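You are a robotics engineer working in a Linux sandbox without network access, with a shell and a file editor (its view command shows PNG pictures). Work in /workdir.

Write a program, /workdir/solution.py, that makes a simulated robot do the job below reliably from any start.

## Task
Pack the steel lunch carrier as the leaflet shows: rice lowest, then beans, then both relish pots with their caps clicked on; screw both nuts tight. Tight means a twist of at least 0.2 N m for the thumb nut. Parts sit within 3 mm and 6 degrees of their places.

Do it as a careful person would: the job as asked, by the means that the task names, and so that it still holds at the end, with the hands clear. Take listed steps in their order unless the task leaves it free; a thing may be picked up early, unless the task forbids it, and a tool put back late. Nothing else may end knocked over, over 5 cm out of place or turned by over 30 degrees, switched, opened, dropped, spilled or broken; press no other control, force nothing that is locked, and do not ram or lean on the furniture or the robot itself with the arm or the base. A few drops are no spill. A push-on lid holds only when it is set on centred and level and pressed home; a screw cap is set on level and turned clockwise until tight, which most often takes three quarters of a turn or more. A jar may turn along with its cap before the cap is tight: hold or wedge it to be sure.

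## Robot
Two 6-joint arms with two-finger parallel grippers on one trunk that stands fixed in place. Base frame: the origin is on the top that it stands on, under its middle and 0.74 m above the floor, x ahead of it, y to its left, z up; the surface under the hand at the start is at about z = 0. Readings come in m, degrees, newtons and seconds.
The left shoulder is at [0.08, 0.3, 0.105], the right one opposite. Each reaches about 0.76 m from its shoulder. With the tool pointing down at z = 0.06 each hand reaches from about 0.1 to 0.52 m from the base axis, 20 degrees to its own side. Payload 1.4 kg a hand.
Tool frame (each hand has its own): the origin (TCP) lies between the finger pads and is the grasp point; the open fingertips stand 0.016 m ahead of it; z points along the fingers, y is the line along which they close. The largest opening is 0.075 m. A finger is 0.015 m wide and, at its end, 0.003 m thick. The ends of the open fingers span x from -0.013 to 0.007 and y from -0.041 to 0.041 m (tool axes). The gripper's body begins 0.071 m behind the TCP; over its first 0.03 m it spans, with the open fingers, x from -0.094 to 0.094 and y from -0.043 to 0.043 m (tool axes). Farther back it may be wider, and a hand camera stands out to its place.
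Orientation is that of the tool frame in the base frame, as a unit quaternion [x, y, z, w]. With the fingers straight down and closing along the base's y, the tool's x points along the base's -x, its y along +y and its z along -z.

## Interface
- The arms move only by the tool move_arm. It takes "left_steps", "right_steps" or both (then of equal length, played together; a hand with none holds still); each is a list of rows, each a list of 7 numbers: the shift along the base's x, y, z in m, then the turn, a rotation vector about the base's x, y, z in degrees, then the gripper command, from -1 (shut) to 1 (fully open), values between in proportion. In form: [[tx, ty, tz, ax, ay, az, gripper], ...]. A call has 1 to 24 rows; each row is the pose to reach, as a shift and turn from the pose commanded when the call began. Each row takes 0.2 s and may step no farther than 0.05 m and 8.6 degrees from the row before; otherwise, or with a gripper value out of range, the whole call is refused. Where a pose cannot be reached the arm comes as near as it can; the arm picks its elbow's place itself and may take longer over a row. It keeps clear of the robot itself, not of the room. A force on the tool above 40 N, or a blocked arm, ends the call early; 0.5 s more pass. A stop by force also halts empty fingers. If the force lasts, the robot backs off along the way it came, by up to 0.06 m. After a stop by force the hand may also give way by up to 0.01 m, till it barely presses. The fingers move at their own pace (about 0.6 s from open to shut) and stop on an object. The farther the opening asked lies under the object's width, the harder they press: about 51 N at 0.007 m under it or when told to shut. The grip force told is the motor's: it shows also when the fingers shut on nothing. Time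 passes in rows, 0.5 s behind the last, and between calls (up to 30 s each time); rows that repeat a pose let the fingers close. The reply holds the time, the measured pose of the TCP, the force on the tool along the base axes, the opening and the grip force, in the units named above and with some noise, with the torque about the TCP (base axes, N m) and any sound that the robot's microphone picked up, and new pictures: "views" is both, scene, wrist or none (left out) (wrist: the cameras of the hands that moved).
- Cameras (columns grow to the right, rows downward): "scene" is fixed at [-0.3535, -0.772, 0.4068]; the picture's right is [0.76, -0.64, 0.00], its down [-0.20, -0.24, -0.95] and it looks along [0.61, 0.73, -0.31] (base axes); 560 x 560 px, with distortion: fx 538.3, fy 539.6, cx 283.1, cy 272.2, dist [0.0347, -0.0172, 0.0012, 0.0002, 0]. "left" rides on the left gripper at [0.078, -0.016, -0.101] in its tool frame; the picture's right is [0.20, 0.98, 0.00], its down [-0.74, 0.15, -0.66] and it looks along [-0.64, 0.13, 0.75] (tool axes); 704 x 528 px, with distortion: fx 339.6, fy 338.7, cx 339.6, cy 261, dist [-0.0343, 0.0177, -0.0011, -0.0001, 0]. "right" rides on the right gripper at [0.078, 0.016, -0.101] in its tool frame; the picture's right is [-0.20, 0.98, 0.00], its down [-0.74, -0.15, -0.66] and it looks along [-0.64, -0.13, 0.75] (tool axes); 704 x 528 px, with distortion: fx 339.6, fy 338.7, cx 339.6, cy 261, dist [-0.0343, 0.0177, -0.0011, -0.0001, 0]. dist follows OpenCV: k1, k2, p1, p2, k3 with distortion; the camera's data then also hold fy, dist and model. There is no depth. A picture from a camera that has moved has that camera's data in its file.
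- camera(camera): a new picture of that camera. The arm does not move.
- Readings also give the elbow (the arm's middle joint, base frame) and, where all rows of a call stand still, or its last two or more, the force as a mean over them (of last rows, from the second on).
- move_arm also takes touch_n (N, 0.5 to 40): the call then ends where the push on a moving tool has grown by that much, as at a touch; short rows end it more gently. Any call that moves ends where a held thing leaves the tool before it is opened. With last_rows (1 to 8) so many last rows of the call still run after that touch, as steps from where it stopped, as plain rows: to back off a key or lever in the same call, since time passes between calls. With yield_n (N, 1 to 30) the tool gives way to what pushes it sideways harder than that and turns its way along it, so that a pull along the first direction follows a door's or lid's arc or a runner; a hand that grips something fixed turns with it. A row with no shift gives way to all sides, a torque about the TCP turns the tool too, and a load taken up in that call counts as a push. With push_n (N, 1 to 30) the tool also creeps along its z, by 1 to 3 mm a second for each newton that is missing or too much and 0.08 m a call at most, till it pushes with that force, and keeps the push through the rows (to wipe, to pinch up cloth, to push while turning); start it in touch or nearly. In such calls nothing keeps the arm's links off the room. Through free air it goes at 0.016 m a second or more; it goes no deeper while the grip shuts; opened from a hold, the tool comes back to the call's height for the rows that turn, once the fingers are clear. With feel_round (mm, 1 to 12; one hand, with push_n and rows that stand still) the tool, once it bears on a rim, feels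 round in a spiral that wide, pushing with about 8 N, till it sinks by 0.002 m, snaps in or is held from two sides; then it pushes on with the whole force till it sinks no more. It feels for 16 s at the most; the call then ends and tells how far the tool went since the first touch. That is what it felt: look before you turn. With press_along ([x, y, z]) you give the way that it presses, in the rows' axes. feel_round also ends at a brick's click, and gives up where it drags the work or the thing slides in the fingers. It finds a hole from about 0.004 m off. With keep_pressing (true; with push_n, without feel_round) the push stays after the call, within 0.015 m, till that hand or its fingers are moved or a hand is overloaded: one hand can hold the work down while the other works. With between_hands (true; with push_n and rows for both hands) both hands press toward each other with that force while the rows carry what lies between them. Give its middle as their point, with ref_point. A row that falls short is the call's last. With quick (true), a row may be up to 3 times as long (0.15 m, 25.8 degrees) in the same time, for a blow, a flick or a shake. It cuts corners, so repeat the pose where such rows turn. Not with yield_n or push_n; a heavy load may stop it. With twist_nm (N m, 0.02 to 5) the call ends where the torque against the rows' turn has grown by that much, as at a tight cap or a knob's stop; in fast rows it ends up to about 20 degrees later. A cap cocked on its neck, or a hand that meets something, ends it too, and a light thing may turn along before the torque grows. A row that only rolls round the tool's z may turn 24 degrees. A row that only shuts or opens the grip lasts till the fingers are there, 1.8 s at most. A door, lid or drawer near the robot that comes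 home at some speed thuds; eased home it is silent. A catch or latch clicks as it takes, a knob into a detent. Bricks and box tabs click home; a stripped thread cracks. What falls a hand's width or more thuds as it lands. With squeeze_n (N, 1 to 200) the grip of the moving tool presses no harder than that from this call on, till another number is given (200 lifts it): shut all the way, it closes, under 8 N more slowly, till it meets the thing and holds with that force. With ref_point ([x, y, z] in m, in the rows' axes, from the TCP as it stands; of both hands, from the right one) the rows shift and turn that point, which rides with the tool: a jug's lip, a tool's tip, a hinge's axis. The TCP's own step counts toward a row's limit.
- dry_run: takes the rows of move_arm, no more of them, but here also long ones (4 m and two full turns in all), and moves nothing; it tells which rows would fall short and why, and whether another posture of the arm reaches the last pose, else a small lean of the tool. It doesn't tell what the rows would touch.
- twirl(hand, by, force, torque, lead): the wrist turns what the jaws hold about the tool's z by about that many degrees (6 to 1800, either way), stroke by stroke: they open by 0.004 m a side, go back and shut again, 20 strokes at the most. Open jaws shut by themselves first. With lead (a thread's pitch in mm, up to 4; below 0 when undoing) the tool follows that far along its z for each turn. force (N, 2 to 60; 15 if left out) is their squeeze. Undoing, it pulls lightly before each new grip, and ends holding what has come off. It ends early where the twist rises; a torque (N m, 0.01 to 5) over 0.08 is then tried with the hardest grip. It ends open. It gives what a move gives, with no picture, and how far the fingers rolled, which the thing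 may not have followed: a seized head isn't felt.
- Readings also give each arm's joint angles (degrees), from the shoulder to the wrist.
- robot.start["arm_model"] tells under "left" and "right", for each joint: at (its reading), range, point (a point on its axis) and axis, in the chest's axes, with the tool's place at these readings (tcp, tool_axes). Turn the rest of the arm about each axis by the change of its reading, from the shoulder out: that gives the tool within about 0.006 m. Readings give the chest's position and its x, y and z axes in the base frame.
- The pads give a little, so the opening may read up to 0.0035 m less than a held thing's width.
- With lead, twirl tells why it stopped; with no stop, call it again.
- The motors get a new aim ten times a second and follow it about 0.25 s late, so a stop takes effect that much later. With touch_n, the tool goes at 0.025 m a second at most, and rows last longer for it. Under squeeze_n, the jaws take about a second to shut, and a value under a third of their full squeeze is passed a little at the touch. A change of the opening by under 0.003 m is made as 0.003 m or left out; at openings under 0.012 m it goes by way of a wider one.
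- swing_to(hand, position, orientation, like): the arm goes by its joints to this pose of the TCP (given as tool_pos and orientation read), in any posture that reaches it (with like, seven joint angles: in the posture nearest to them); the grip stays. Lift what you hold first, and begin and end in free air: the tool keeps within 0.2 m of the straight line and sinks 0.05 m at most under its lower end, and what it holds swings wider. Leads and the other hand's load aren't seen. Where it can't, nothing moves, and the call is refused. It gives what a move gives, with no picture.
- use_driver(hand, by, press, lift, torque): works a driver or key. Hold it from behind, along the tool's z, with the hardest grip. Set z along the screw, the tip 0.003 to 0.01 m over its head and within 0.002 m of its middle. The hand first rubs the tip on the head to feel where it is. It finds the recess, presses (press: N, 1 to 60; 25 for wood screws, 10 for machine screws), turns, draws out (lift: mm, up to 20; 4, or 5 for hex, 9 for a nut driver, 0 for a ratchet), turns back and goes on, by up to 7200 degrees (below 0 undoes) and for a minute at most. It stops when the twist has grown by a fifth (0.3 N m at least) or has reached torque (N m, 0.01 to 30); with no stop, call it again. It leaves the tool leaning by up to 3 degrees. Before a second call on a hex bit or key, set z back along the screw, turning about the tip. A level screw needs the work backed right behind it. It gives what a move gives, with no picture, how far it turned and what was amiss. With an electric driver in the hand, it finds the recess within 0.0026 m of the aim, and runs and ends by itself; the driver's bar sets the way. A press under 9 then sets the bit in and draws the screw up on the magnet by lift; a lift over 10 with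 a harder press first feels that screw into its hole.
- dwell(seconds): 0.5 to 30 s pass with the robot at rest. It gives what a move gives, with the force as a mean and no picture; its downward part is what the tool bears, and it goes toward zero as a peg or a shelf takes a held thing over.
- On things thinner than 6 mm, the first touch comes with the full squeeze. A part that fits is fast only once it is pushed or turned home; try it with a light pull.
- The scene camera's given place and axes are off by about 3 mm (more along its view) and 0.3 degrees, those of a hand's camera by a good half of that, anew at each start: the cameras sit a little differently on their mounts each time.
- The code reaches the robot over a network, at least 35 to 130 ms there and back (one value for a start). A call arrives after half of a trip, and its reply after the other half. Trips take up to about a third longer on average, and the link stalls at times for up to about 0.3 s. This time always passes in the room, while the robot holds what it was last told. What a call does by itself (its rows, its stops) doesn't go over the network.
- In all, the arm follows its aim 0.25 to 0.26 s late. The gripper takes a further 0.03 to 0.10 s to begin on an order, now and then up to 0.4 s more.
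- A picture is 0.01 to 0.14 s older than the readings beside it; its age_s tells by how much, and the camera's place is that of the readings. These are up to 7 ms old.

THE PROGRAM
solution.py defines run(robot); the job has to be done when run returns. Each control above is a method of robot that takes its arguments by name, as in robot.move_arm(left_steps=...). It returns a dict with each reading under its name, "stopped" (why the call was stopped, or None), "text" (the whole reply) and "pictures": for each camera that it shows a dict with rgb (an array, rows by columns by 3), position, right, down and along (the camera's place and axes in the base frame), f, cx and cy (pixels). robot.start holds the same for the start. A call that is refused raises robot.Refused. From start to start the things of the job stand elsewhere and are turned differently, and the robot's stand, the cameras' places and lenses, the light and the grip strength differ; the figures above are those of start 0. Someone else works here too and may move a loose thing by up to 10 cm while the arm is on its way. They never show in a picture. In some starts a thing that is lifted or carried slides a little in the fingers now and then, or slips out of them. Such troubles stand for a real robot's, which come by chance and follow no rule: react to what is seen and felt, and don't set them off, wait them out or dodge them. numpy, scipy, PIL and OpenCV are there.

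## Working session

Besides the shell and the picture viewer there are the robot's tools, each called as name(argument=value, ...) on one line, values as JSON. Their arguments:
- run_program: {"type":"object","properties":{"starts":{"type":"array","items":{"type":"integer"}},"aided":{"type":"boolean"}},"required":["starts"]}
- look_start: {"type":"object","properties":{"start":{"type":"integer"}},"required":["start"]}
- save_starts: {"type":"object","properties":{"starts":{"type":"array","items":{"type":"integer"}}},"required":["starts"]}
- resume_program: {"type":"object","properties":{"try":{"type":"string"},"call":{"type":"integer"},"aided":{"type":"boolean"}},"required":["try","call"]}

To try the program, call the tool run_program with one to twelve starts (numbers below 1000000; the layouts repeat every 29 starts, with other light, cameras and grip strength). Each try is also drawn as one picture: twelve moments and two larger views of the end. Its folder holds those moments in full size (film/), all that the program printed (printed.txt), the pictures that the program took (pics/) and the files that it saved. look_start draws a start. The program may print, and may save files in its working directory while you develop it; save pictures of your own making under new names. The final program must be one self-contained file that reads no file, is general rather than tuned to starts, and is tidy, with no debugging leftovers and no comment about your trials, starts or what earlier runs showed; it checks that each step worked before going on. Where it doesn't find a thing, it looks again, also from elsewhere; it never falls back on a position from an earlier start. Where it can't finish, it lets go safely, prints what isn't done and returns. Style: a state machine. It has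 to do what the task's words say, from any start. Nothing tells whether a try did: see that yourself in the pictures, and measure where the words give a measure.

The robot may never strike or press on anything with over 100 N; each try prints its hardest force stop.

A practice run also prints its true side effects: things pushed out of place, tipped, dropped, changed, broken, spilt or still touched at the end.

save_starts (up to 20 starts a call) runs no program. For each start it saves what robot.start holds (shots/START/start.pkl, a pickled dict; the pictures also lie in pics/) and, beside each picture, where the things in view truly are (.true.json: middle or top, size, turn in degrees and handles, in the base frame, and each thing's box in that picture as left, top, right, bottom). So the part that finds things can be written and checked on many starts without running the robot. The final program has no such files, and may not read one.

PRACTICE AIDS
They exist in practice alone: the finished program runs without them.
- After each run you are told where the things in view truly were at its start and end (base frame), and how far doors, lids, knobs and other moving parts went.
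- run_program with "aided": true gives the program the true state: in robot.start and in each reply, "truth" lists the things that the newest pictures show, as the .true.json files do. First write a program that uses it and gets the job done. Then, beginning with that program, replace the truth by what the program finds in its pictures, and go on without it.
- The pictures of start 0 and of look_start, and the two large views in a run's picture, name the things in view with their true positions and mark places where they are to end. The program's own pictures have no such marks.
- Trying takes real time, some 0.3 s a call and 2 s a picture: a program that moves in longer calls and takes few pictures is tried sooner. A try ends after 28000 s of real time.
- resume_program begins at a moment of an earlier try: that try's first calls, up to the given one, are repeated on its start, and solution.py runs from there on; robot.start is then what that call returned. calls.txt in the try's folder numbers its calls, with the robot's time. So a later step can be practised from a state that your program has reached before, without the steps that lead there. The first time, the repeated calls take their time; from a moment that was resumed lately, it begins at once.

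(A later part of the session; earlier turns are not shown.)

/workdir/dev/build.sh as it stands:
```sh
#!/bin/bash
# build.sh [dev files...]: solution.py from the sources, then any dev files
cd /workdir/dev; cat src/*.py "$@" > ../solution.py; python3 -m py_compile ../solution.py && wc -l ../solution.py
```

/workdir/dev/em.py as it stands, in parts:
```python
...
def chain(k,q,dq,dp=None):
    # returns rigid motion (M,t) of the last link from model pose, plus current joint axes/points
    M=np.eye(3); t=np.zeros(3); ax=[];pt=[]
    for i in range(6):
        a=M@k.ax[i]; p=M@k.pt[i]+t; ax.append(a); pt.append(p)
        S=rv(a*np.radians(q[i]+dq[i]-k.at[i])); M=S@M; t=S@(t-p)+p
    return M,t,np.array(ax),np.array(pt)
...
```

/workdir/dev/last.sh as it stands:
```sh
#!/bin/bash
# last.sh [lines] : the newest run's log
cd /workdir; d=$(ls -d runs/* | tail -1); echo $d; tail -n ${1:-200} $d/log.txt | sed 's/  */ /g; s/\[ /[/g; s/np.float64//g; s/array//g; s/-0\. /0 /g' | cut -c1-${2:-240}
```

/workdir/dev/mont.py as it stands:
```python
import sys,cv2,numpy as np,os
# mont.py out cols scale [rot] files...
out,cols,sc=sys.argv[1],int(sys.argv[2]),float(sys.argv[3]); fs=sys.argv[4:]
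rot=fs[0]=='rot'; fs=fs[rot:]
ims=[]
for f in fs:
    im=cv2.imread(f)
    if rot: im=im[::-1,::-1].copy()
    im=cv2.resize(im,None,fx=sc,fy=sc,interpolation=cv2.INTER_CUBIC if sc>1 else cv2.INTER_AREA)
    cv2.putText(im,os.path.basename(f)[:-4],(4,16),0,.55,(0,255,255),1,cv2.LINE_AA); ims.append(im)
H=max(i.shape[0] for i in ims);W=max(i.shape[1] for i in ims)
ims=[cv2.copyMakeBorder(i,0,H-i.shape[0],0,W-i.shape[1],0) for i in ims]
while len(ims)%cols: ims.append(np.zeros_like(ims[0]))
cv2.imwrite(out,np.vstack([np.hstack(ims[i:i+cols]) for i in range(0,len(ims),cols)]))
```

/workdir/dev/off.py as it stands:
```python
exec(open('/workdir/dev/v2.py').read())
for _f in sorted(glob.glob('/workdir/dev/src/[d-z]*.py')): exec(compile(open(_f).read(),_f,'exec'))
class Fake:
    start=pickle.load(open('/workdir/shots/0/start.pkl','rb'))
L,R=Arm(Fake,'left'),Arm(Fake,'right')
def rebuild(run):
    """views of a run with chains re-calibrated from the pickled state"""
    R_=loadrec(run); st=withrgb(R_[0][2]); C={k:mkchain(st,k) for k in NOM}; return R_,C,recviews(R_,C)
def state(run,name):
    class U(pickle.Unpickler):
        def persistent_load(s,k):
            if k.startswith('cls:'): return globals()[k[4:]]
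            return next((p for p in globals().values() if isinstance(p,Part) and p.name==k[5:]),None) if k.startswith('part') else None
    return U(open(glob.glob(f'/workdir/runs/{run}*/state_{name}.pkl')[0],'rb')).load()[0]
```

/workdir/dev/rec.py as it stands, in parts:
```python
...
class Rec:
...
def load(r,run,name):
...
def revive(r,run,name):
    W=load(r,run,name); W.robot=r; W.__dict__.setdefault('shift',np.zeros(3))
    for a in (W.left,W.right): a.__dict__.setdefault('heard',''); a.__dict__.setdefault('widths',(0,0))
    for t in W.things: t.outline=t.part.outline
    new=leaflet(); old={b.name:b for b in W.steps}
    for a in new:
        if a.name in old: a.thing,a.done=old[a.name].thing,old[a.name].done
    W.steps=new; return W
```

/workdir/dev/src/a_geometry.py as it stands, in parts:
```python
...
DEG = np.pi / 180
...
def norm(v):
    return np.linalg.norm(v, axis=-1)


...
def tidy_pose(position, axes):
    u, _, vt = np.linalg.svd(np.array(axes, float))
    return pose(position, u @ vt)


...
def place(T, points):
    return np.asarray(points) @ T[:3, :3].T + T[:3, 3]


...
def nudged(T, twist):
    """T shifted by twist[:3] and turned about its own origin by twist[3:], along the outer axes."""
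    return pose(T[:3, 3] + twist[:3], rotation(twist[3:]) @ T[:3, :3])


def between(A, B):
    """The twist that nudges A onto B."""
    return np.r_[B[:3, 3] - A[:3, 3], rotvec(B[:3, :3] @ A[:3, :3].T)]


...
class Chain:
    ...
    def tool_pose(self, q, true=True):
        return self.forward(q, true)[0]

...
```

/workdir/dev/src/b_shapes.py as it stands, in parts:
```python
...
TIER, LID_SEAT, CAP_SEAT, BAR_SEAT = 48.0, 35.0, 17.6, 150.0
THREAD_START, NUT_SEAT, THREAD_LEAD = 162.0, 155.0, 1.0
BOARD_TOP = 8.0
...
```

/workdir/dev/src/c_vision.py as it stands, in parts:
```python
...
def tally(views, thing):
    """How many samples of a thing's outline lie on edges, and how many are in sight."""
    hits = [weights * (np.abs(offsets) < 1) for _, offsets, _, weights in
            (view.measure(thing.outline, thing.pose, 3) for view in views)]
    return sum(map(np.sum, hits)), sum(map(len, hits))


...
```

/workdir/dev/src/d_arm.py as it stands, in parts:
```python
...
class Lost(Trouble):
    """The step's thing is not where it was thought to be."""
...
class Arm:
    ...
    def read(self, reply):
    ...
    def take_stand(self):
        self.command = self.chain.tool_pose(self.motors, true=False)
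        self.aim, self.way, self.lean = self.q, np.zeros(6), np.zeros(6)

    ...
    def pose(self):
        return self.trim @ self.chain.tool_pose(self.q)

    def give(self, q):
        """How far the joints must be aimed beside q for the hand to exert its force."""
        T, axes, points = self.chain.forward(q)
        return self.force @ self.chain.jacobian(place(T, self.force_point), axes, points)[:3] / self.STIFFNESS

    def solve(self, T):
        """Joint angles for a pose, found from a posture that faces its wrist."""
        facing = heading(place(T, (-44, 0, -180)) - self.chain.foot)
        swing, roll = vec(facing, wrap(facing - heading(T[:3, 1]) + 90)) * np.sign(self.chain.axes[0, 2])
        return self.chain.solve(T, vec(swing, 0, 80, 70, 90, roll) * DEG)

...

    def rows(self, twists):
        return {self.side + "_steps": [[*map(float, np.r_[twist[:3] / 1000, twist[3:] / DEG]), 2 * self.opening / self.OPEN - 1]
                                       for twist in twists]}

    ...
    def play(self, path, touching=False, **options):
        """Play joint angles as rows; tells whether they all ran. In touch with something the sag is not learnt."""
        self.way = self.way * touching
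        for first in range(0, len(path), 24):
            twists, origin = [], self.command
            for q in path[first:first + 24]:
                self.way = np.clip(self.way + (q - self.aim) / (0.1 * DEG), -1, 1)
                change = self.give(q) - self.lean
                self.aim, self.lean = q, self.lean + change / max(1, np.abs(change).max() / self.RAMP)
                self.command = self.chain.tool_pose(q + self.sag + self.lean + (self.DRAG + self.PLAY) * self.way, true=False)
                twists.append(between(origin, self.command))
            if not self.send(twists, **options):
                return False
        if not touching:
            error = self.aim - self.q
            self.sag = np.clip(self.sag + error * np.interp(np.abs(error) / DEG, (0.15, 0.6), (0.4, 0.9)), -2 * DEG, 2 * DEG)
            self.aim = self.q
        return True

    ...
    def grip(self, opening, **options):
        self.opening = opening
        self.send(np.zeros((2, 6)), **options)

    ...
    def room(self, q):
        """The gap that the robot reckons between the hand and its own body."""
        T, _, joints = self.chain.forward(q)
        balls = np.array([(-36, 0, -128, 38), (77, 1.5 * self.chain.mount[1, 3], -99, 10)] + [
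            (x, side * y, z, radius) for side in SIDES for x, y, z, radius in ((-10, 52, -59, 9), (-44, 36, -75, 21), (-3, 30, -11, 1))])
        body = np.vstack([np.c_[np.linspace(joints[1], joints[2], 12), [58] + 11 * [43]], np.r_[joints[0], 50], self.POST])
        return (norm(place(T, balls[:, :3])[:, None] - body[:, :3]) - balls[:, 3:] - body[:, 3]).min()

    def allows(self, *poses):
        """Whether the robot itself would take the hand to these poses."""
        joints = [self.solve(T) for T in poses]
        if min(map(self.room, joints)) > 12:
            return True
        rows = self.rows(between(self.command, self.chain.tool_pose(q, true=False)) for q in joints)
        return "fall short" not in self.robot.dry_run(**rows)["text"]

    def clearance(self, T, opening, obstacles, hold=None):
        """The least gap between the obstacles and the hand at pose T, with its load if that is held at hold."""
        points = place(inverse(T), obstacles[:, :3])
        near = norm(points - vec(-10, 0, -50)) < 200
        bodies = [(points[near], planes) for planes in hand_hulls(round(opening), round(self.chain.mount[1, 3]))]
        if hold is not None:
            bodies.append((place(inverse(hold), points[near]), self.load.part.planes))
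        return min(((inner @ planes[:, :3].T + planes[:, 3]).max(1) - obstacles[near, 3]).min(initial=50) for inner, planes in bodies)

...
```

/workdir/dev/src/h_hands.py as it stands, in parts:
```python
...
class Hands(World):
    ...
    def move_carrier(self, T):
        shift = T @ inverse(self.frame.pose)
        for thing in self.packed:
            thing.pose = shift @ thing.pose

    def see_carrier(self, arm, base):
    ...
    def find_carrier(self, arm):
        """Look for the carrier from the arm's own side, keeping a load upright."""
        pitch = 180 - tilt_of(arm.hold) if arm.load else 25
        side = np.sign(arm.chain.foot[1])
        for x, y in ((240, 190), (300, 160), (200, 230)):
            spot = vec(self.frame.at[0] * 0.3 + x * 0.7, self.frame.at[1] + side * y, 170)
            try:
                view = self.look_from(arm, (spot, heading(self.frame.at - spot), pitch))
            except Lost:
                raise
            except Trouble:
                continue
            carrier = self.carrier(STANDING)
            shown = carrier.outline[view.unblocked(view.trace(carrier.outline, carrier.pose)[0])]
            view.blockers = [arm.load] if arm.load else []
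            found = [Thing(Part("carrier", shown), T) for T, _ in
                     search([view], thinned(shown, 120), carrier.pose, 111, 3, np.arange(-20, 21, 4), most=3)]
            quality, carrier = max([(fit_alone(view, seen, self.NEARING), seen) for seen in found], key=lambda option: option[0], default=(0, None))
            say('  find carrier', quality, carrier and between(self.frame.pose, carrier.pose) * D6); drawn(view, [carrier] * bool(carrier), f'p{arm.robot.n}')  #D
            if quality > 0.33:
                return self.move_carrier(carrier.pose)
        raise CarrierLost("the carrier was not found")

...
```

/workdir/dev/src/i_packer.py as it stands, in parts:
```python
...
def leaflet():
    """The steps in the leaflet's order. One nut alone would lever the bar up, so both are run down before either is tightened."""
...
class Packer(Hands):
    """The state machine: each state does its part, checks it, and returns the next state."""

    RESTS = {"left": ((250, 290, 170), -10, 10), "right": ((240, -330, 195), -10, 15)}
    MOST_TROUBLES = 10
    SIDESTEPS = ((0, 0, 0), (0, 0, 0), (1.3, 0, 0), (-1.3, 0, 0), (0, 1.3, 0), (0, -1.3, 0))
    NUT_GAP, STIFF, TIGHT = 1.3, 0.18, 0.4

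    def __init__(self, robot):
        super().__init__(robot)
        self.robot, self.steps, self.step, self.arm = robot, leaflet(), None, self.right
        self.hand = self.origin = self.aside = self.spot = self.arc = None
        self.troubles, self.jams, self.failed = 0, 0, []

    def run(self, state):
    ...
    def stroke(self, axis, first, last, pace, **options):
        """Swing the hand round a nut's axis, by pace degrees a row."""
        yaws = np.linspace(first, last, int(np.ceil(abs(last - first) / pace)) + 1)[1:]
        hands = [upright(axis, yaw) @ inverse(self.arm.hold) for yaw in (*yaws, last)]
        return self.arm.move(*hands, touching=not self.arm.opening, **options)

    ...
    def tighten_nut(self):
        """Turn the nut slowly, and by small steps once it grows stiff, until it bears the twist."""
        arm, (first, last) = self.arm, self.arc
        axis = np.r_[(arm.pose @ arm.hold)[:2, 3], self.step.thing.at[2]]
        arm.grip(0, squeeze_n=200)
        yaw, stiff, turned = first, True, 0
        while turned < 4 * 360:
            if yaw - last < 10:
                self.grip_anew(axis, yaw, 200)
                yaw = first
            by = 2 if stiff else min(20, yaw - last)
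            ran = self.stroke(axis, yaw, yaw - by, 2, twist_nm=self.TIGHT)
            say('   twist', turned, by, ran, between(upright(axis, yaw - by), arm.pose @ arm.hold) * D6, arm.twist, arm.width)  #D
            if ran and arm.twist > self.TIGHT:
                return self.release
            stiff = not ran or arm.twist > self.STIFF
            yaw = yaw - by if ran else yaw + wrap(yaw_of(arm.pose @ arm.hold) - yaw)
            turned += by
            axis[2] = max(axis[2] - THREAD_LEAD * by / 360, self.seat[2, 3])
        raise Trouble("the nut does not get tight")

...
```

resume_program(try="029_start3", call=358, aided=true)

```text
start 3: the program ran to its end; ended at 1244 s after 255 calls; force stops 0; side effects: none; picture: runs/031_start3/film.png
truly, at the start (base frame, m): lunch carrier frame middle [0.196, -0.071, 0.084], turned -105.0 degrees; rice tin middle [0.205, 0.314, 0.031], turned 0.0 degrees; dished tin lid middle [0.363, 0.444, 0.015], turned 180.0 degrees; bean tin middle [0.205, 0.184, 0.031], turned 0.0 degrees; dished tin lid middle [0.363, 0.314, 0.015], turned 180.0 degrees; relish tin middle [0.205, 0.444, 0.031], turned 0.0 degrees; dished tin lid middle [0.363, 0.184, 0.015], turned 180.0 degrees; relish pot middle [0.163, -0.226, 0.02], turned 179.0 degrees; relish pot middle [0.162, -0.294, 0.02], turned 179.0 degrees; carrying bar middle [0.292, -0.273, 0.032], turned -91.0 degrees; red lunch spoon middle [0.321, -0.363, 0.078], turned -91.0 degrees; blue lunch fork middle [0.321, -0.413, 0.077], turned -91.0 degrees; relish pot cap middle [0.231, -0.227, 0.013], turned 179.0 degrees; thumb nut middle [0.161, -0.401, 0.016], turned 179.0 degrees; relish pot cap middle [0.23, -0.295, 0.013], turned 179.0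 degrees; thumb nut middle [0.229, -0.402, 0.016], turned 179.0 degrees
truly, at the end (base frame, m): lunch carrier frame middle [0.195, -0.071, 0.084], turned -106.0 degrees; rice tin middle [0.181, -0.068, 0.029], turned -105.0 degrees; dished tin lid middle [0.181, -0.067, 0.143], turned 87.0 degrees; bean tin middle [0.181, -0.068, 0.077], turned -106.0 degrees; dished tin lid middle [0.182, -0.068, 0.095], turned 124.0 degrees; relish tin middle [0.181, -0.068, 0.125], turned -105.0 degrees; dished tin lid middle [0.181, -0.068, 0.047], turned 169.0 degrees; carrying bar middle [0.182, -0.067, 0.173], turned -106.0 degrees; red lunch spoon middle [0.321, -0.363, 0.078], turned -91.0 degrees; blue lunch fork middle [0.321, -0.413, 0.077], turned -91.0 degrees; thumb nut middle [0.198, -0.006, 0.164], turned 116.0 degrees; thumb nut middle [0.164, -0.129, 0.164], turned -33.0 degrees; large green board middle [0.275, 0.314, 0.004], turned -90.0 degrees; small green board middle [0.247, -0.317, 0.019], turned -91.0 degrees; green checked napkin middle [0.552, 0.398, 0.02], its own corners [[0.562, 0.414, 0.001], [0.458, 0.465, 0.001], [0.479, 0.312, 0.001], [0.632, 0.33, 0.011]], 27% lying open; lunch carrier leaflet middle [0.514, -0.105, 0.133], turned -88.0 degrees
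tightening of the right thumb nut: the carrier is not where it was
tightening of the right thumb nut: the carrier is not where it was
tightening of the right thumb nut: the carrier is not where it was
tightening of the right thumb nut: the hand has no room to turn the nut
tightening of the right thumb nut: the hand has no room to turn the nut
tightening of the right thumb nut: the hand has no room to turn the nut
tightening of the right thumb nut: the hand has no room to turn the nut
tightening of the right thumb nut: the hand has no room to turn the nut
tightening of the right thumb nut: the hand has no room to turn the nut
tightening of the right thumb nut: the hand has no room to turn the nut
tightening of the right thumb nut: the hand has no room to turn the nut
Not done: tightening of the right thumb nut, tightening of the left thumb nut, second tightening of the right thumb nut, second tightening of the left thumb nut, spoon, fork
```

```bash
cd /workdir/dev; ./last.sh 400 150 | grep -v '^>\|suited\|dry_run\| base\| carrier' | head -190
```

```text
runs/031_start3
== state s11 at call 358
===== left thumb nut
 grasp thumb nut 8.85 [150.32 -399.41 7.95] pitch 20.0 yaw -78.47
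 loose 0.8 [0.58 1.14 0. 0 0. 0.09] [-0.15 -0.29 -0.07 -0.04 0.03 -0.01]
 shut 25.6 29.8 [0.36 -1.02 -1.03 -0.02 0.4 -0.09]
 load [0.97, 1.0] 2 [0.23 -1.1 -0.55 0.89 -0.61 0 ] 25.6
 carry 0
 load [1.06, 1.0] 2 [-0.02 -0.01 -0.03 0 0.01 0 ] 25.6
 set [0.31 0.04 0.37]
 down 0 [0.28 0.36 -1.97] [1.2 1. 0.5]
 run down (105, 10) 162.0 22
 stroke 0 [-0.78 0.27 -2.82 -0.17 0.88 -0.13] 0.02 25.6
 stroke 5 [-1.18 0.05 -0.29 0 0.31 0.37] -0.01 25.9
 stroke 10 [-1.2 0.07 0.05 0.09 0.57 0.37] 0.08 25.6
 stroke 15 [-1.9 -0.05 0.74 0.18 0.43 -0.07] 0.04 25.9
 stroke 20 [-1.16 0.53 -0.77 0.18 0.56 -0.07] 0.04 25.6
 PLACED left thumb nut [0.85, 0.81, 0.68] [-0.71 -0.21 0. 0.05 0.08 0 ] ('TRUE', ([-63.3, -0.8, 156. ]), -139, 0)
== state s12 at call 468
===== right thumb nut
 grasp thumb nut 8.93 [217.75 -400.07 8.01] pitch 20.0 yaw -47.4
 loose 0.88 [-0.26 1.13 0. 0 0. 0.01] [0.07 -0.28 -0.35 0.01 -0.02 -0.01]
 shut 25.6 29.8 [-0.04 0.01 -0.35 -0.05 -0.09 -0.28]
 load [0.95, 1.0] 2 [0.6 -0.66 -0.21 0.72 0.3 0. ] 25.6
 carry 0
 load [1.06, 1.0] 2 [0 0.01 -0.02 -0.03 0. 0 ] 25.6
 set [0.39 -0.2 -0.22]
 down 0 [-0.01 -0.54 -1.16] [-1.1 1.1 1.5]
 run down (125, 0) 162.0 17
 stroke 0 [-1.37 0.74 -1.93 -0.27 0.68 0.33] 0.06 25.6
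 stroke 5 [-0.73 0.85 -0.3 0.11 0.44 0.16] 0.04 25.6
 stroke 10 [-1.63 0.72 -0.12 0.29 0.56 0.42] 0.07 25.6
 stroke 15 [-1. 0.34 -0.36 0.15 0.55 -0.07] 0.03 25.6
 PLACED right thumb nut [0.92, 0.89, 0.18] [-1.06 -0.65 -0.26 0.05 0.03 0 ] ('TRUE', ([64. , -0.8, 156. ]), -147, 0)
== state s13 at call 559
===== tightening of the right thumb nut
 nut 0.61 [0.95 -1.73 -0.6 0. 0. 0. ] (120, 0)
 shut 25.6 29.0 [0.73 0.71 0.43 -0.12 -0.31 0.28]
 twist 0 2 True [-0.5 0.01 -0.04 0.06 -0.16 0.67] 0.03 25.2
 twist 2 20 True [-1.94 -0.58 -0.46 -0.06 0.07 0.96] 0.11 25.2
 twist 22 20 True [-2.67 -1.14 -0.05 -0.21 0.34 1.19] 0.09 25.2
 twist 42 20 True [-4.18 -0.59 -0.3 0 0.36 0.83] 0.07 25.2
 twist 62 20 True [-4.83 0.03 0.1 0.08 0.94 1.45] 0.08 25.2
 twist 82 20 True [-5.32 1.57 -0.21 0.27 1.07 1.92] 0.16 25.2
 twist 102 18 True [-5.99 3.1 -0.09 0.68 1.22 2.02] 0.25 25.2
 twist 120 2 True [-0.68 0.3 -0.52 -0.07 0.15 1.21] 0.24 25.2
 twist 122 2 True [-0.66 0.11 -0.62 -0.09 0.1 1.28] 0.21 25.6
 twist 124 2 True [-1.27 0.16 -0.59 -0.21 0.13 1.44] 0.3 25.6
 twist 126 2 True [-1.42 0.07 -0.57 -0.21 0.09 1.85] 0.29 25.6
 twist 128 2 True [-1.12 -0.17 -0.48 -0.15 0.04 1.83] 0.25 25.6
 twist 130 2 True [-1.53 -0.13 -0.65 -0.25 0.08 2.08] 0.31 25.6
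 twist 132 2 True [-1.18 -0.66 -0.51 -0.34 0.03 2. ] 0.32 25.6
 twist 134 2 True [-1.39 -0.62 -0.5 -0.27 0.08 2.41] 0.29 25.6
 twist 136 2 True [-1.3 -0.76 -0.47 -0.34 -0.02 2.58] 0.35 25.6
 twist 138 2 True [-2.74 -0.68 -0.47 -0.43 -0.11 2.43] 0.33 25.6
 twist 140 2 True [-2.76 -0.81 -0.49 -0.25 -0.09 2.52] 0.36 25.6
 twist 142 2 True [-2.91 -0.83 -0.44 -0.22 0.05 3.12] 0.37 25.6
 twist 144 2 True [-2.78 -1.06 -0.57 -0.35 0.04 3.08] 0.42 25.6
TROUBLE the hand has no room to turn the nut 612
TROUBLE the hand has no room to turn the nut 612
TROUBLE the hand has no room to turn the nut 612
TROUBLE the hand has no room to turn the nut 612
TROUBLE the hand has no room to turn the nut 612
TROUBLE the hand has no room to turn the nut 612
TROUBLE the hand has no room to turn the nut 612
TROUBLE the hand has no room to turn the nut 612
END ['tightening of the right thumb nut', 'tightening of the left thumb nut', 'second tightening of the right thumb nut', 'second tightening of the le
```

```bash
cd /workdir/dev; ./last.sh 400 150 | grep -v 'suited\|dry_run\|twist\|stroke' | sed -n '/right thumb nut/,$p' | head -60; cd ../runs/031_start3; ls *.jpg | tr '\n' ' '
```

```text
===== right thumb nut
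> start_over 468
> choose 468
 grasp thumb nut 8.93 [217.75 -400.07 8.01] pitch 20.0 yaw -47.4
> pick 469
 loose 0.88 [-0.26 1.13 0. 0 0. 0.01] [0.07 -0.28 -0.35 0.01 -0.02 -0.01]
 shut 25.6 29.8 [-0.04 0.01 -0.35 -0.05 -0.09 -0.28]
 load [0.95, 1.0] 2 [0.6 -0.66 -0.21 0.72 0.3 0. ] 25.6
> carry 480
 carry 0
 load [1.06, 1.0] 2 [0 0.01 -0.02 -0.03 0. 0 ] 25.6
 carrier 0.62 474 [0.19 0.19 0.05] [-0.86 -0.85 -1.34 0.35 0.2 0. ] n=474 on=0.63 off=0.16
 carrier 0.49 478 [0.9 0.94 0.08] [-0.13 -0.13 -1.39 0.37 0.19 0.02] n=478 on=0.63 off=0.17
 base [-0.02 0.01 0. 0. 0 0.02]
> line_up 484
 set [0.39 -0.2 -0.22]
> lower 486
 down 0 [-0.01 -0.54 -1.16] [-1.1 1.1 1.5]
> run_nut_down 487
 run down (125, 0) 162.0 17
> release 554
> inspect 557
 carrier 0.62 461 [-0.1 0.14 -0.01] [0.44 -0.63 -1.44 0.15 -0.07 -0.06] n=461 on=0.64 off=0.16
 carrier 0.49 469 [-0.55 0.78 0.04] [0.08 -0.11 -1.5 0.15 -0.07 -0.01] n=469 on=0.62 off=0.16
 base [-0.03 0.28 0 0. 0. -0.05]
 PLACED right thumb nut [0.92, 0.89, 0.18] [-1.06 -0.65 -0.26 0.05 0.03 0 ] ('TRUE', ([64. , -0.8, 156. ]), -147, 0)
> next_step 559
== state s13 at call 559
===== tightening of the right thumb nut
> start_over 559
> grasp_nut 559
 carrier 0.58 498 [0.06 -0.8 -0.1 ] [-0.29 3.68 -4.06 -0.06 0.4 0.21] n=498 on=0.59 off=0.15
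 carrier 0.45 531 [0.8 -4.21 -0.37] [-0.11 0.59 -3.93 -0.16 0.4 0.01] n=531 on=0.58 off=0.15
 base [0.06 0.14 0.01 0. 0. -0.03]
 nut 0.61 [0.95 -1.73 -0.6 0. 0. 0. ] (120, 0)
 shut 25.6 29.0 [0.73 0.71 0.43 -0.12 -0.31 0.28]
> tighten_nut 565
> release 589
> inspect 592
 carrier 0.43 311 [-0.57 -1.5 -0.25] [2.63 6.9 -5.73 -0.34 1.2 0.33] n=311 on=0.44 off=0.15
 carrier 0.35 607 [-2.34 -11.14 -1.23] [0.33 1.57 -6.95 -1.03 1.07 -0.01] n=607 on=0.48 off=0.15
TROUBLE the carrier is not where it was 594
> seek_carrier 594
 find carrier 0.43 [3.36 -9.48 -0.02 0. 0 -0.52]
> start_over 597
> grasp_nut 597
 carrier 0.21 319 [0.03 0.21 0.01] [-0.14 -0.95 -2.05 -0.75 0.49 -0.01] n=319 on=0.21 off=0.14
 carrier 0.09 335 [-1.17 -3.94 -4.36] [0.17 0.55 -4.07 -1.02 0.88 0 ] n=335 on=0.21 off=0.16
TROUBLE the carrier is not where it was 600
> seek_carrier 600
 find carrier 0.31 [11.98 17. 0.02 0. 0. 0.07]
 find carrier 0.34 [13.54 -14.69 0.03 0 0. -0.08]
> start_over 606
> grasp_nut 606
 carrier 0.23 6 [-0.17 -0.02 0.01] [0.76 0.08 0.03 0.03 -0.17 -0.1 ] n=6 on=0.17 off=0.05
 carrier 0.16 4 [-2.17 0.9 -0.24] [0.31 -0.13 -0.24 -0.11 -0.1 -0.03] n=4 on=0.45 off=0.07
TROUBLE the carrier is not where it was 609
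> seek_carrier 609
 find carrier 0.76 [100.41 -107.05 0 -0.3 -0.15 -16.79]
> start_over 612
p363.jpg p372.jpg p468.jpg p473.jpg p484.jpg p559.jpg p562.jpg p594.jpg p597.jpg p600.jpg p603.jpg p606.jpg p609.jpg p612.jpg q468.jpg q559.jpg 
```

```bash
cd /workdir/runs/031_start3; python3 ../../dev/mont.py /tmp/m.png 2 0.75 p484.jpg p559.jpg p562.jpg p597.jpg 2>&1 | tail -1
```

```text
(no output)
```

View /tmp/m.png

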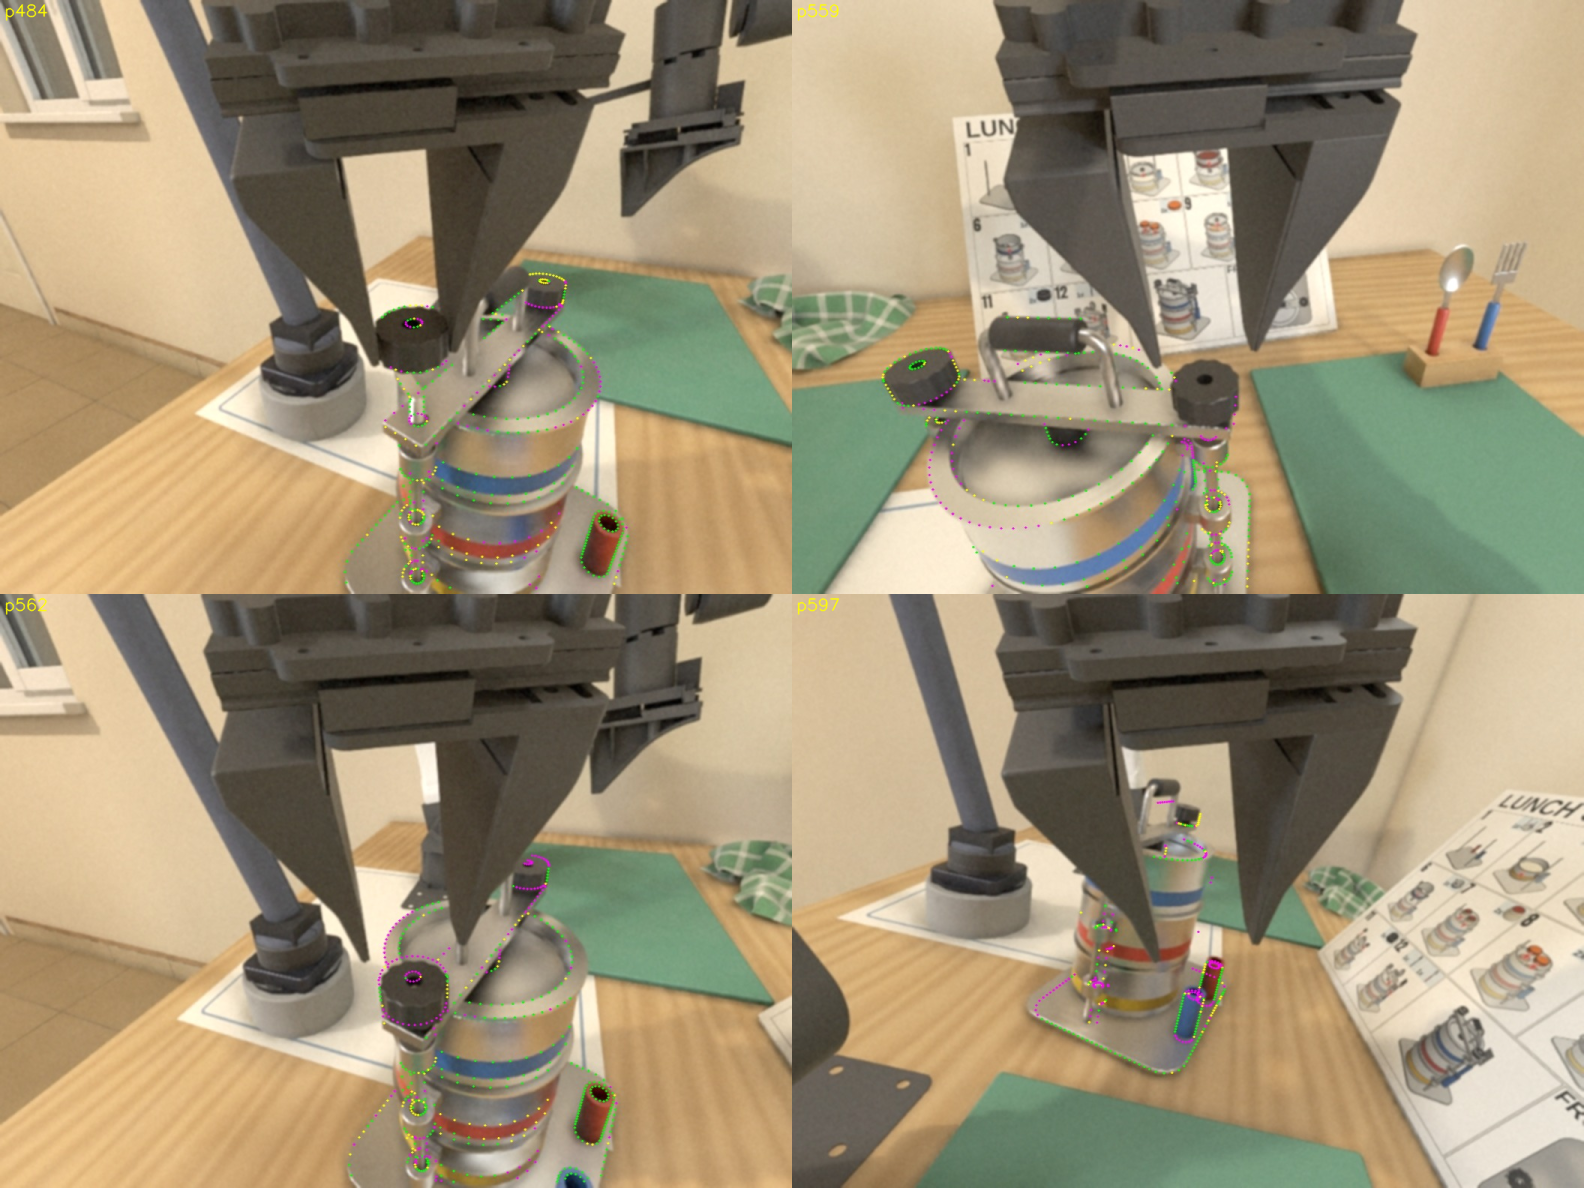

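```bash
cd /workdir/dev; cat > /tmp/d1.py <<'E'
exec(open('/workdir/dev/off.py').read())
np.set_printoptions(precision=2,suppress=True,linewidth=200)
for run,st in (('027','s6'),('028','s10'),('029','s11'),('031','s12'),('031','s13')):
    W=state(run,st); R=W.frame.pose[:3,:3]; print(run,st,abs(R@R.T-np.eye(3)).max())
print([(t.part.name,place(np.linalg.inv(W.frame.pose),t.at)) for t in W.packed])
E
python3 /tmp/d1.py
```

```text
027 s6 1.332791654817811e-10
028 s10 2.6230822821604605e-06
029 s11 0.0002124369252312075
031 s12 0.0019099213137540039
031 s13 0.017058276955729812
[('frame', array([-0.,  0.,  0.])), ('lid', array([ 0.28,  0.11, 41.  ])), ('rice tin', array([0.28, 0.12, 6.  ])), ('bean tin', array([ 0.14, -0.24, 54.06])), ('lid', array([ 0.56,  0.14, 90.25])), ('relish tin', array([  0.51,   0.38, 102.1 ])), ('relish pot', array([-22.13,  -0.08, 105.03])), ('relish pot', array([ 23.47,   1.19, 105.06])), ('cap', array([-22.58,  -0.54, 122.63])), ('cap', array([ 22.38,   0.03, 122.66])), ('lid', array([ -0.02,   0.49, 137.1 ])), ('carrying bar', array([  0.91,   1.19, 150.  ])), ('thumb nut', array([-63.73,   0.08, 156.3 ])), ('thumb nut', array([ 64. ,   0. , 156.3]))]
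```

```bash
cd /workdir/dev; python3 - <<'E'
p='src/h_hands.py'; s=open(p).read()
s=s.replace('''            thing.pose = shift @ thing.pose
''','''            thing.pose = tidy_pose(place(shift, thing.at), (shift @ thing.pose)[:3, :3])
''')
s=s.replace('''            if quality > 0.33:
''','''            if quality > 0.4 and tally([view], carrier)[0] > 60:
''')
open(p,'w').write(s)
p='src/b_shapes.py'; s=open(p).read()
s=s.replace("162.0, 155.0, 1.0","162.0, 155.8, 1.0")
open(p,'w').write(s)
p='src/i_packer.py'; s=open(p).read()
s=s.replace("NUT_GAP, STIFF, TIGHT = 1.3, 0.18, 0.4","NUT_GAP, STIFF, TIGHT = 1.0, 0.18, 0.42")
s=s.replace('''            by = 2 if stiff else min(20, yaw - last)
            ran = self.stroke(axis, yaw, yaw - by, 2, twist_nm=self.TIGHT)''','''            by = 4 if stiff else min(24, yaw - last)
            ran = self.stroke(axis, yaw, yaw - by, 3, twist_nm=self.TIGHT)''')
open(p,'w').write(s)
p='rec.py'; s=open(p).read()
s=s.replace('''    new=leaflet()''','''    F=W.frame.pose; G=tidy_pose(F[:3,3],F[:3,:3])
    for t in W.packed: T=G@np.linalg.inv(F)@t.pose; t.pose=tidy_pose(T[:3,3],T[:3,:3])
    new=leaflet()''')
open(p,'w').write(s)
E
cat > x10.py <<'E'
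def run(robot):
    r=Rec(robot); W=revive(r,'031','s13')
    W.run(W.next_step)
E
./build.sh rec.py x10.py
```

```text
1868 ../solution.py
```

resume_program(try="031_start3", call=559, aided=true)

```text
start 3: the program ran to its end; ended at 1132 s after 14 calls; force stops 0; side effects: none; picture: runs/032_start3/film.png
truly, at the start (base frame, m): lunch carrier frame middle [0.196, -0.071, 0.084], turned -105.0 degrees; rice tin middle [0.205, 0.314, 0.031], turned 0.0 degrees; dished tin lid middle [0.363, 0.444, 0.015], turned 180.0 degrees; bean tin middle [0.205, 0.184, 0.031], turned 0.0 degrees; dished tin lid middle [0.363, 0.314, 0.015], turned 180.0 degrees; relish tin middle [0.205, 0.444, 0.031], turned 0.0 degrees; dished tin lid middle [0.363, 0.184, 0.015], turned 180.0 degrees; relish pot middle [0.163, -0.226, 0.02], turned 179.0 degrees; relish pot middle [0.162, -0.294, 0.02], turned 179.0 degrees; carrying bar middle [0.292, -0.273, 0.032], turned -91.0 degrees; red lunch spoon middle [0.321, -0.363, 0.078], turned -91.0 degrees; blue lunch fork middle [0.321, -0.413, 0.077], turned -91.0 degrees; relish pot cap middle [0.231, -0.227, 0.013], turned 179.0 degrees; thumb nut middle [0.161, -0.401, 0.016], turned 179.0 degrees; relish pot cap middle [0.23, -0.295, 0.013], turned 179.0 degrees; thumb nut middle [0.229, -0.402, 0.016], turned 179.0 degrees
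truly, at the end (base frame, m): lunch carrier frame middle [0.196, -0.071, 0.084], turned -105.0 degrees; rice tin middle [0.182, -0.067, 0.029], turned -105.0 degrees; dished tin lid middle [0.182, -0.066, 0.144], turned 87.0 degrees; bean tin middle [0.182, -0.067, 0.077], turned -105.0 degrees; dished tin lid middle [0.183, -0.068, 0.096], turned 125.0 degrees; relish tin middle [0.182, -0.067, 0.125], turned -104.0 degrees; dished tin lid middle [0.181, -0.068, 0.048], turned 170.0 degrees; carrying bar middle [0.183, -0.066, 0.173], turned -105.0 degrees; red lunch spoon middle [0.321, -0.363, 0.078], turned -91.0 degrees; blue lunch fork middle [0.321, -0.413, 0.077], turned -91.0 degrees; thumb nut middle [0.198, -0.005, 0.164], turned 112.0 degrees; thumb nut middle [0.405, -0.133, 0.013], turned -137.0 degrees; large green board middle [0.275, 0.314, 0.004], turned -90.0 degrees; small green board middle [0.247, -0.317, 0.019], turned -91.0 degrees; green checked napkin middle [0.552, 0.398, 0.02], its own corners [[0.562, 0.414, 0.001], [0.458, 0.465, 0.001], [0.479, 0.312, 0.001], [0.632, 0.33, 0.011]], 27% lying open; lunch carrier leaflet middle [0.514, -0.105, 0.133], turned -88.0 degrees
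tightening of the right thumb nut: the nut does not show on its rod
tightening of the right thumb nut: row 1 steps farther than a row can; nothing moved
tightening of the right thumb nut: row 1 steps farther than a row can; nothing moved
tightening of the right thumb nut: row 1 steps farther than a row can; nothing moved
tightening of the right thumb nut: row 1 steps farther than a row can; nothing moved
tightening of the right thumb nut: row 1 steps farther than a row can; nothing moved
tightening of the right thumb nut: row 1 steps farther than a row can; nothing moved
tightening of the right thumb nut: row 1 steps farther than a row can; nothing moved
tightening of the right thumb nut: row 1 steps farther than a row can; nothing moved
tightening of the right thumb nut: row 1 steps farther than a row can; nothing moved
tightening of the right thumb nut: row 1 steps farther than a row can; nothing moved
tightening of the right thumb nut: row 1 steps farther than a row can; nothing moved
Not done: tightening of the right thumb nut, tightening of the left thumb nut, second tightening of the right thumb nut, second tightening of the left thumb nut, spoon, fork
```

```bash
cd /workdir/dev; ./last.sh 400 130 | grep -v '^>\|dry_run\| base' | awk '/ carrier /{c++; if(c%2==0) next} {print}' | head -170
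```

```text
runs/032_start3
== state s13 at call 559
===== tightening of the right thumb nut
 carrier 0.52 475 [-0.05 0.23 -0.02] [0.24 -1.06 -1.13 0.39 0.31 0.06] n=475 on=0.53 off=0.15
 nut 0.16 [0.63 -0.54 -0.19 0. 0. 0. ] (125, 0)
TROUBLE the nut does not show on its rod 562
TROUBLE row 1 steps farther than a row can; nothing moved 563
TROUBLE row 1 steps farther than a row can; nothing moved 564
TROUBLE row 1 steps farther than a row can; nothing moved 565
TROUBLE row 1 steps farther than a row can; nothing moved 566
TROUBLE row 1 steps farther than a row can; nothing moved 567
TROUBLE row 1 steps farther than a row can; nothing moved 568
TROUBLE row 1 steps farther than a row can; nothing moved 569
TROUBLE row 1 steps farther than a row can; nothing moved 570
TROUBLE row 1 steps farther than a row can; nothing moved 571
TROUBLE row 1 steps farther than a row can; nothing moved 572
TROUBLE row 1 steps farther than a row can; nothing moved 573
END ['tightening of the right thumb nut', 'tightening of the left thumb nut', 'second tightening of the right thumb nut', 'second 
```

```bash
cd /workdir/runs/032_start3; ls film | tr '\n' ' '; grep -n camera calls.txt | tail -12 | tr '\n' ';'; ls pics | head -40 | tr '\n' ' '; python3 ../../dev/mont.py /tmp/m.png 4 1.0 $(ls film/*.png | tail -4) 2>&1 | tail -1
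```

```text
00_533s.png 01_562s.png 02_627s.png 03_660s.png 04_697s.png 05_774s.png 06_819s.png 07_913s.png 08_963s.png 09_1014s.png 10_1125s.png 11_1132s.png 338:338 508.2 s camera;348:348 520.5 s camera;358:358 532.8 s camera;363:363 542.8 s camera;368:368 548.3 s camera;372:372 558.3 s camera;468:468 850.3 s camera;473:473 860.8 s camera;480:480 868.5 s camera;484:484 878.5 s camera;559:559 1118.6 s camera;562:562 1125.4 s camera;626_right.json 626_right.png 630_right.json 630_right.png 
```

View /tmp/m.png

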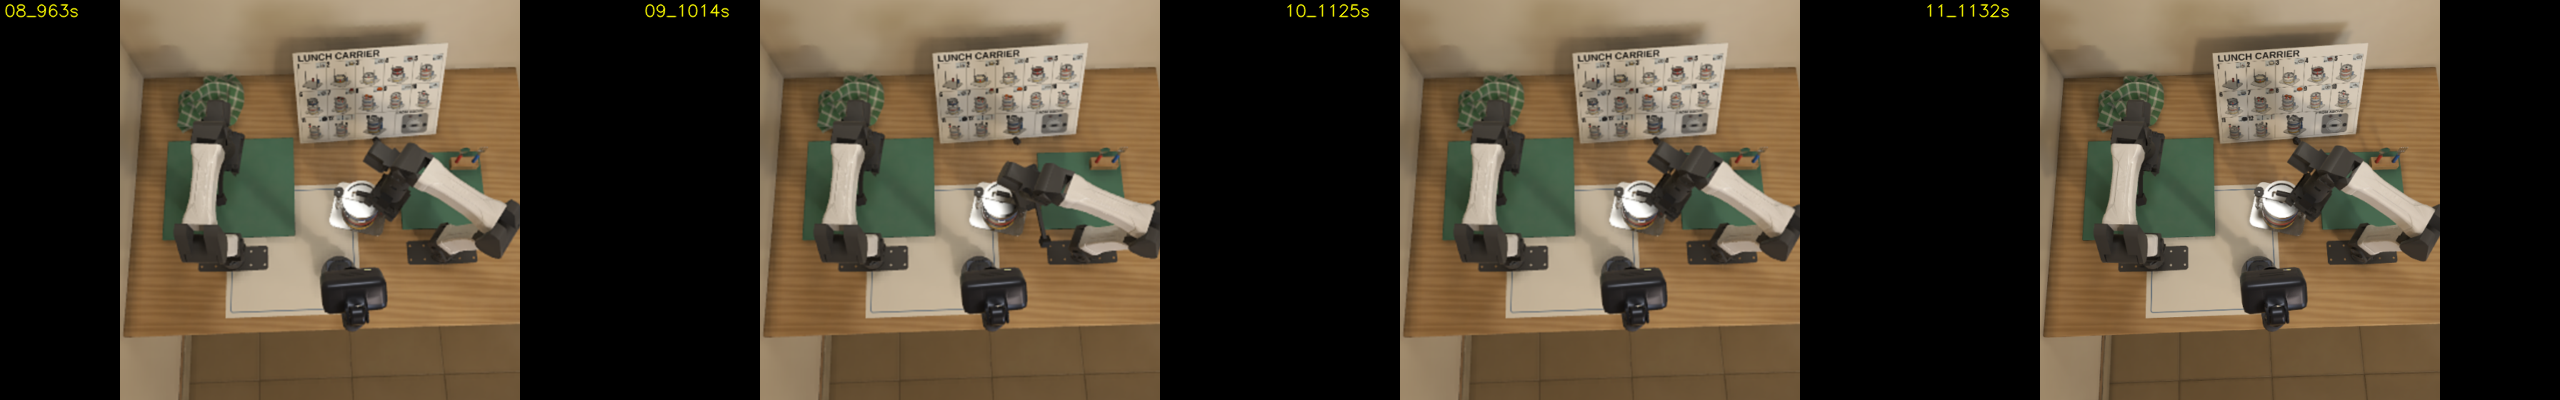

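```bash
cd /workdir/dev; python3 - <<'E'
p='src/d_arm.py'; s=open(p).read()
a=s.index('    def rows(self'); b=s.index('        if not touching:')
s=s[:a]+'''    def rows(self, commands):
        twists = [between(self.command, T) for T in commands]
        return {self.side + "_steps": [[*map(float, np.r_[twist[:3] / 1000, twist[3:] / DEG]), 2 * self.opening / self.OPEN - 1]
                                       for twist in twists]}

    def send(self, commands, **options):
        """Run rows; tells whether they all ran."""
        self.read(self.robot.move_arm(**self.rows(commands), **options))
        self.command = commands[-1]
        stopped = self.reply["stopped"] or next((key for key in self.reply if "out of reach" in key), "")
        if stopped:
            self.take_stand()
        if self.load and not self.opening and ("left the tool" in stopped or not self.widths[0] <= self.width <= self.widths[1]):
            raise Lost(f"the {self.load.part.name} is not in the fingers")
        return not stopped

    def play(self, path, touching=False, **options):
        """Play joint angles as rows; tells whether they all ran. In touch with something the sag is not learnt."""
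        self.way, commands = self.way * touching, [self.command]
        for q in path:
            self.way = np.clip(self.way + (q - self.aim) / (0.1 * DEG), -1, 1)
            change = self.give(q) - self.lean
            self.aim, self.lean = q, self.lean + change / max(1, np.abs(change).max() / self.RAMP)
            twist = between(commands[-1], self.chain.tool_pose(q + self.sag + self.lean + (self.DRAG + self.PLAY) * self.way, true=False))
            count = int(max(norm(twist[:3]) / 45, norm(twist[3:]) / (8 * DEG))) + 1
            commands += [nudged(commands[-1], twist * i / count) for i in range(1, count + 1)]
        if not all(self.send(commands[first:first + 24], **options) for first in range(1, len(commands), 24)):
            return False
'''+s[b:]
s=s.replace("self.send(np.zeros((2, 6)), **options)","self.send([self.command] * 2, **options)")
a=s.index('    def allows(self'); b=s.index('    def clearance')
s=s[:a]+'''    def allows(self, T):
        """Whether the robot itself would take the hand to this pose."""
        q = self.solve(T)
        if self.room(q) > 12:
            return True
        way = [self.chain.tool_pose(stop, true=False) for stop in np.linspace(self.q, q, 5)[1:]]
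        return "fall short" not in self.robot.dry_run(**self.rows(way))["text"]

'''+s[b:]
open(p,'w').write(s)
E
sed -i "s/'031','s13'/'029','s11'/" x10.py; ./build.sh rec.py x10.py
```

```text
1869 ../solution.py
```

resume_program(try="029_start3", call=358, aided=true)

```text
start 3: the program ran to its end; ended at 2034 s after 616 calls; force stops 0; side effects: none; picture: runs/033_start3/film.png
truly, at the start (base frame, m): lunch carrier frame middle [0.196, -0.071, 0.084], turned -105.0 degrees; rice tin middle [0.205, 0.314, 0.031], turned 0.0 degrees; dished tin lid middle [0.363, 0.444, 0.015], turned 180.0 degrees; bean tin middle [0.205, 0.184, 0.031], turned 0.0 degrees; dished tin lid middle [0.363, 0.314, 0.015], turned 180.0 degrees; relish tin middle [0.205, 0.444, 0.031], turned 0.0 degrees; dished tin lid middle [0.363, 0.184, 0.015], turned 180.0 degrees; relish pot middle [0.163, -0.226, 0.02], turned 179.0 degrees; relish pot middle [0.162, -0.294, 0.02], turned 179.0 degrees; carrying bar middle [0.292, -0.273, 0.032], turned -91.0 degrees; red lunch spoon middle [0.321, -0.363, 0.078], turned -91.0 degrees; blue lunch fork middle [0.321, -0.413, 0.077], turned -91.0 degrees; relish pot cap middle [0.231, -0.227, 0.013], turned 179.0 degrees; thumb nut middle [0.161, -0.401, 0.016], turned 179.0 degrees; relish pot cap middle [0.23, -0.295, 0.013], turned 179.0 degrees; thumb nut middle [0.229, -0.402, 0.016], turned 179.0 degrees
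truly, at the end (base frame, m): lunch carrier frame middle [0.194, -0.07, 0.084], turned -111.0 degrees; rice tin middle [0.181, -0.065, 0.029], turned -111.0 degrees; dished tin lid middle [0.181, -0.064, 0.143], turned 81.0 degrees; bean tin middle [0.181, -0.065, 0.077], turned -111.0 degrees; dished tin lid middle [0.182, -0.066, 0.095], turned 118.0 degrees; relish tin middle [0.181, -0.065, 0.125], turned -111.0 degrees; dished tin lid middle [0.18, -0.066, 0.047], turned 163.0 degrees; carrying bar middle [0.182, -0.064, 0.173], turned -111.0 degrees; red lunch spoon middle [0.32, -0.486, 0.007], turned 50.0 degrees; blue lunch fork middle [0.321, -0.413, 0.077], turned -91.0 degrees; thumb nut middle [0.204, -0.005, 0.164], turned 21.0 degrees; thumb nut middle [0.157, -0.124, 0.164], turned -79.0 degrees; large green board middle [0.275, 0.314, 0.004], turned -90.0 degrees; small green board middle [0.247, -0.317, 0.019], turned -91.0 degrees; green checked napkin middle [0.552, 0.398, 0.02], its own corners [[0.562, 0.414, 0.001], [0.458, 0.465, 0.001], [0.479, 0.312, 0.001], [0.632, 0.33, 0.011]], 27% lying open; lunch carrier leaflet middle [0.514, -0.105, 0.133], turned -88.0 degrees
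tightening of the left thumb nut: the tightening of the left thumb nut does not sit in its place
spoon: the spoon does not sit in its place
spoon: the spoon does not sit in its place
spoon: the spoon does not go in
spoon: the spoon does not go in
spoon: the spoon does not go in
spoon: the spoon does not go in
spoon: the spoon does not go in
spoon: the spoon does not go in
spoon: the spoon is not where it was
spoon: the spoon is not where it was
spoon: the spoon is not where it was
Not done: spoon, fork
```

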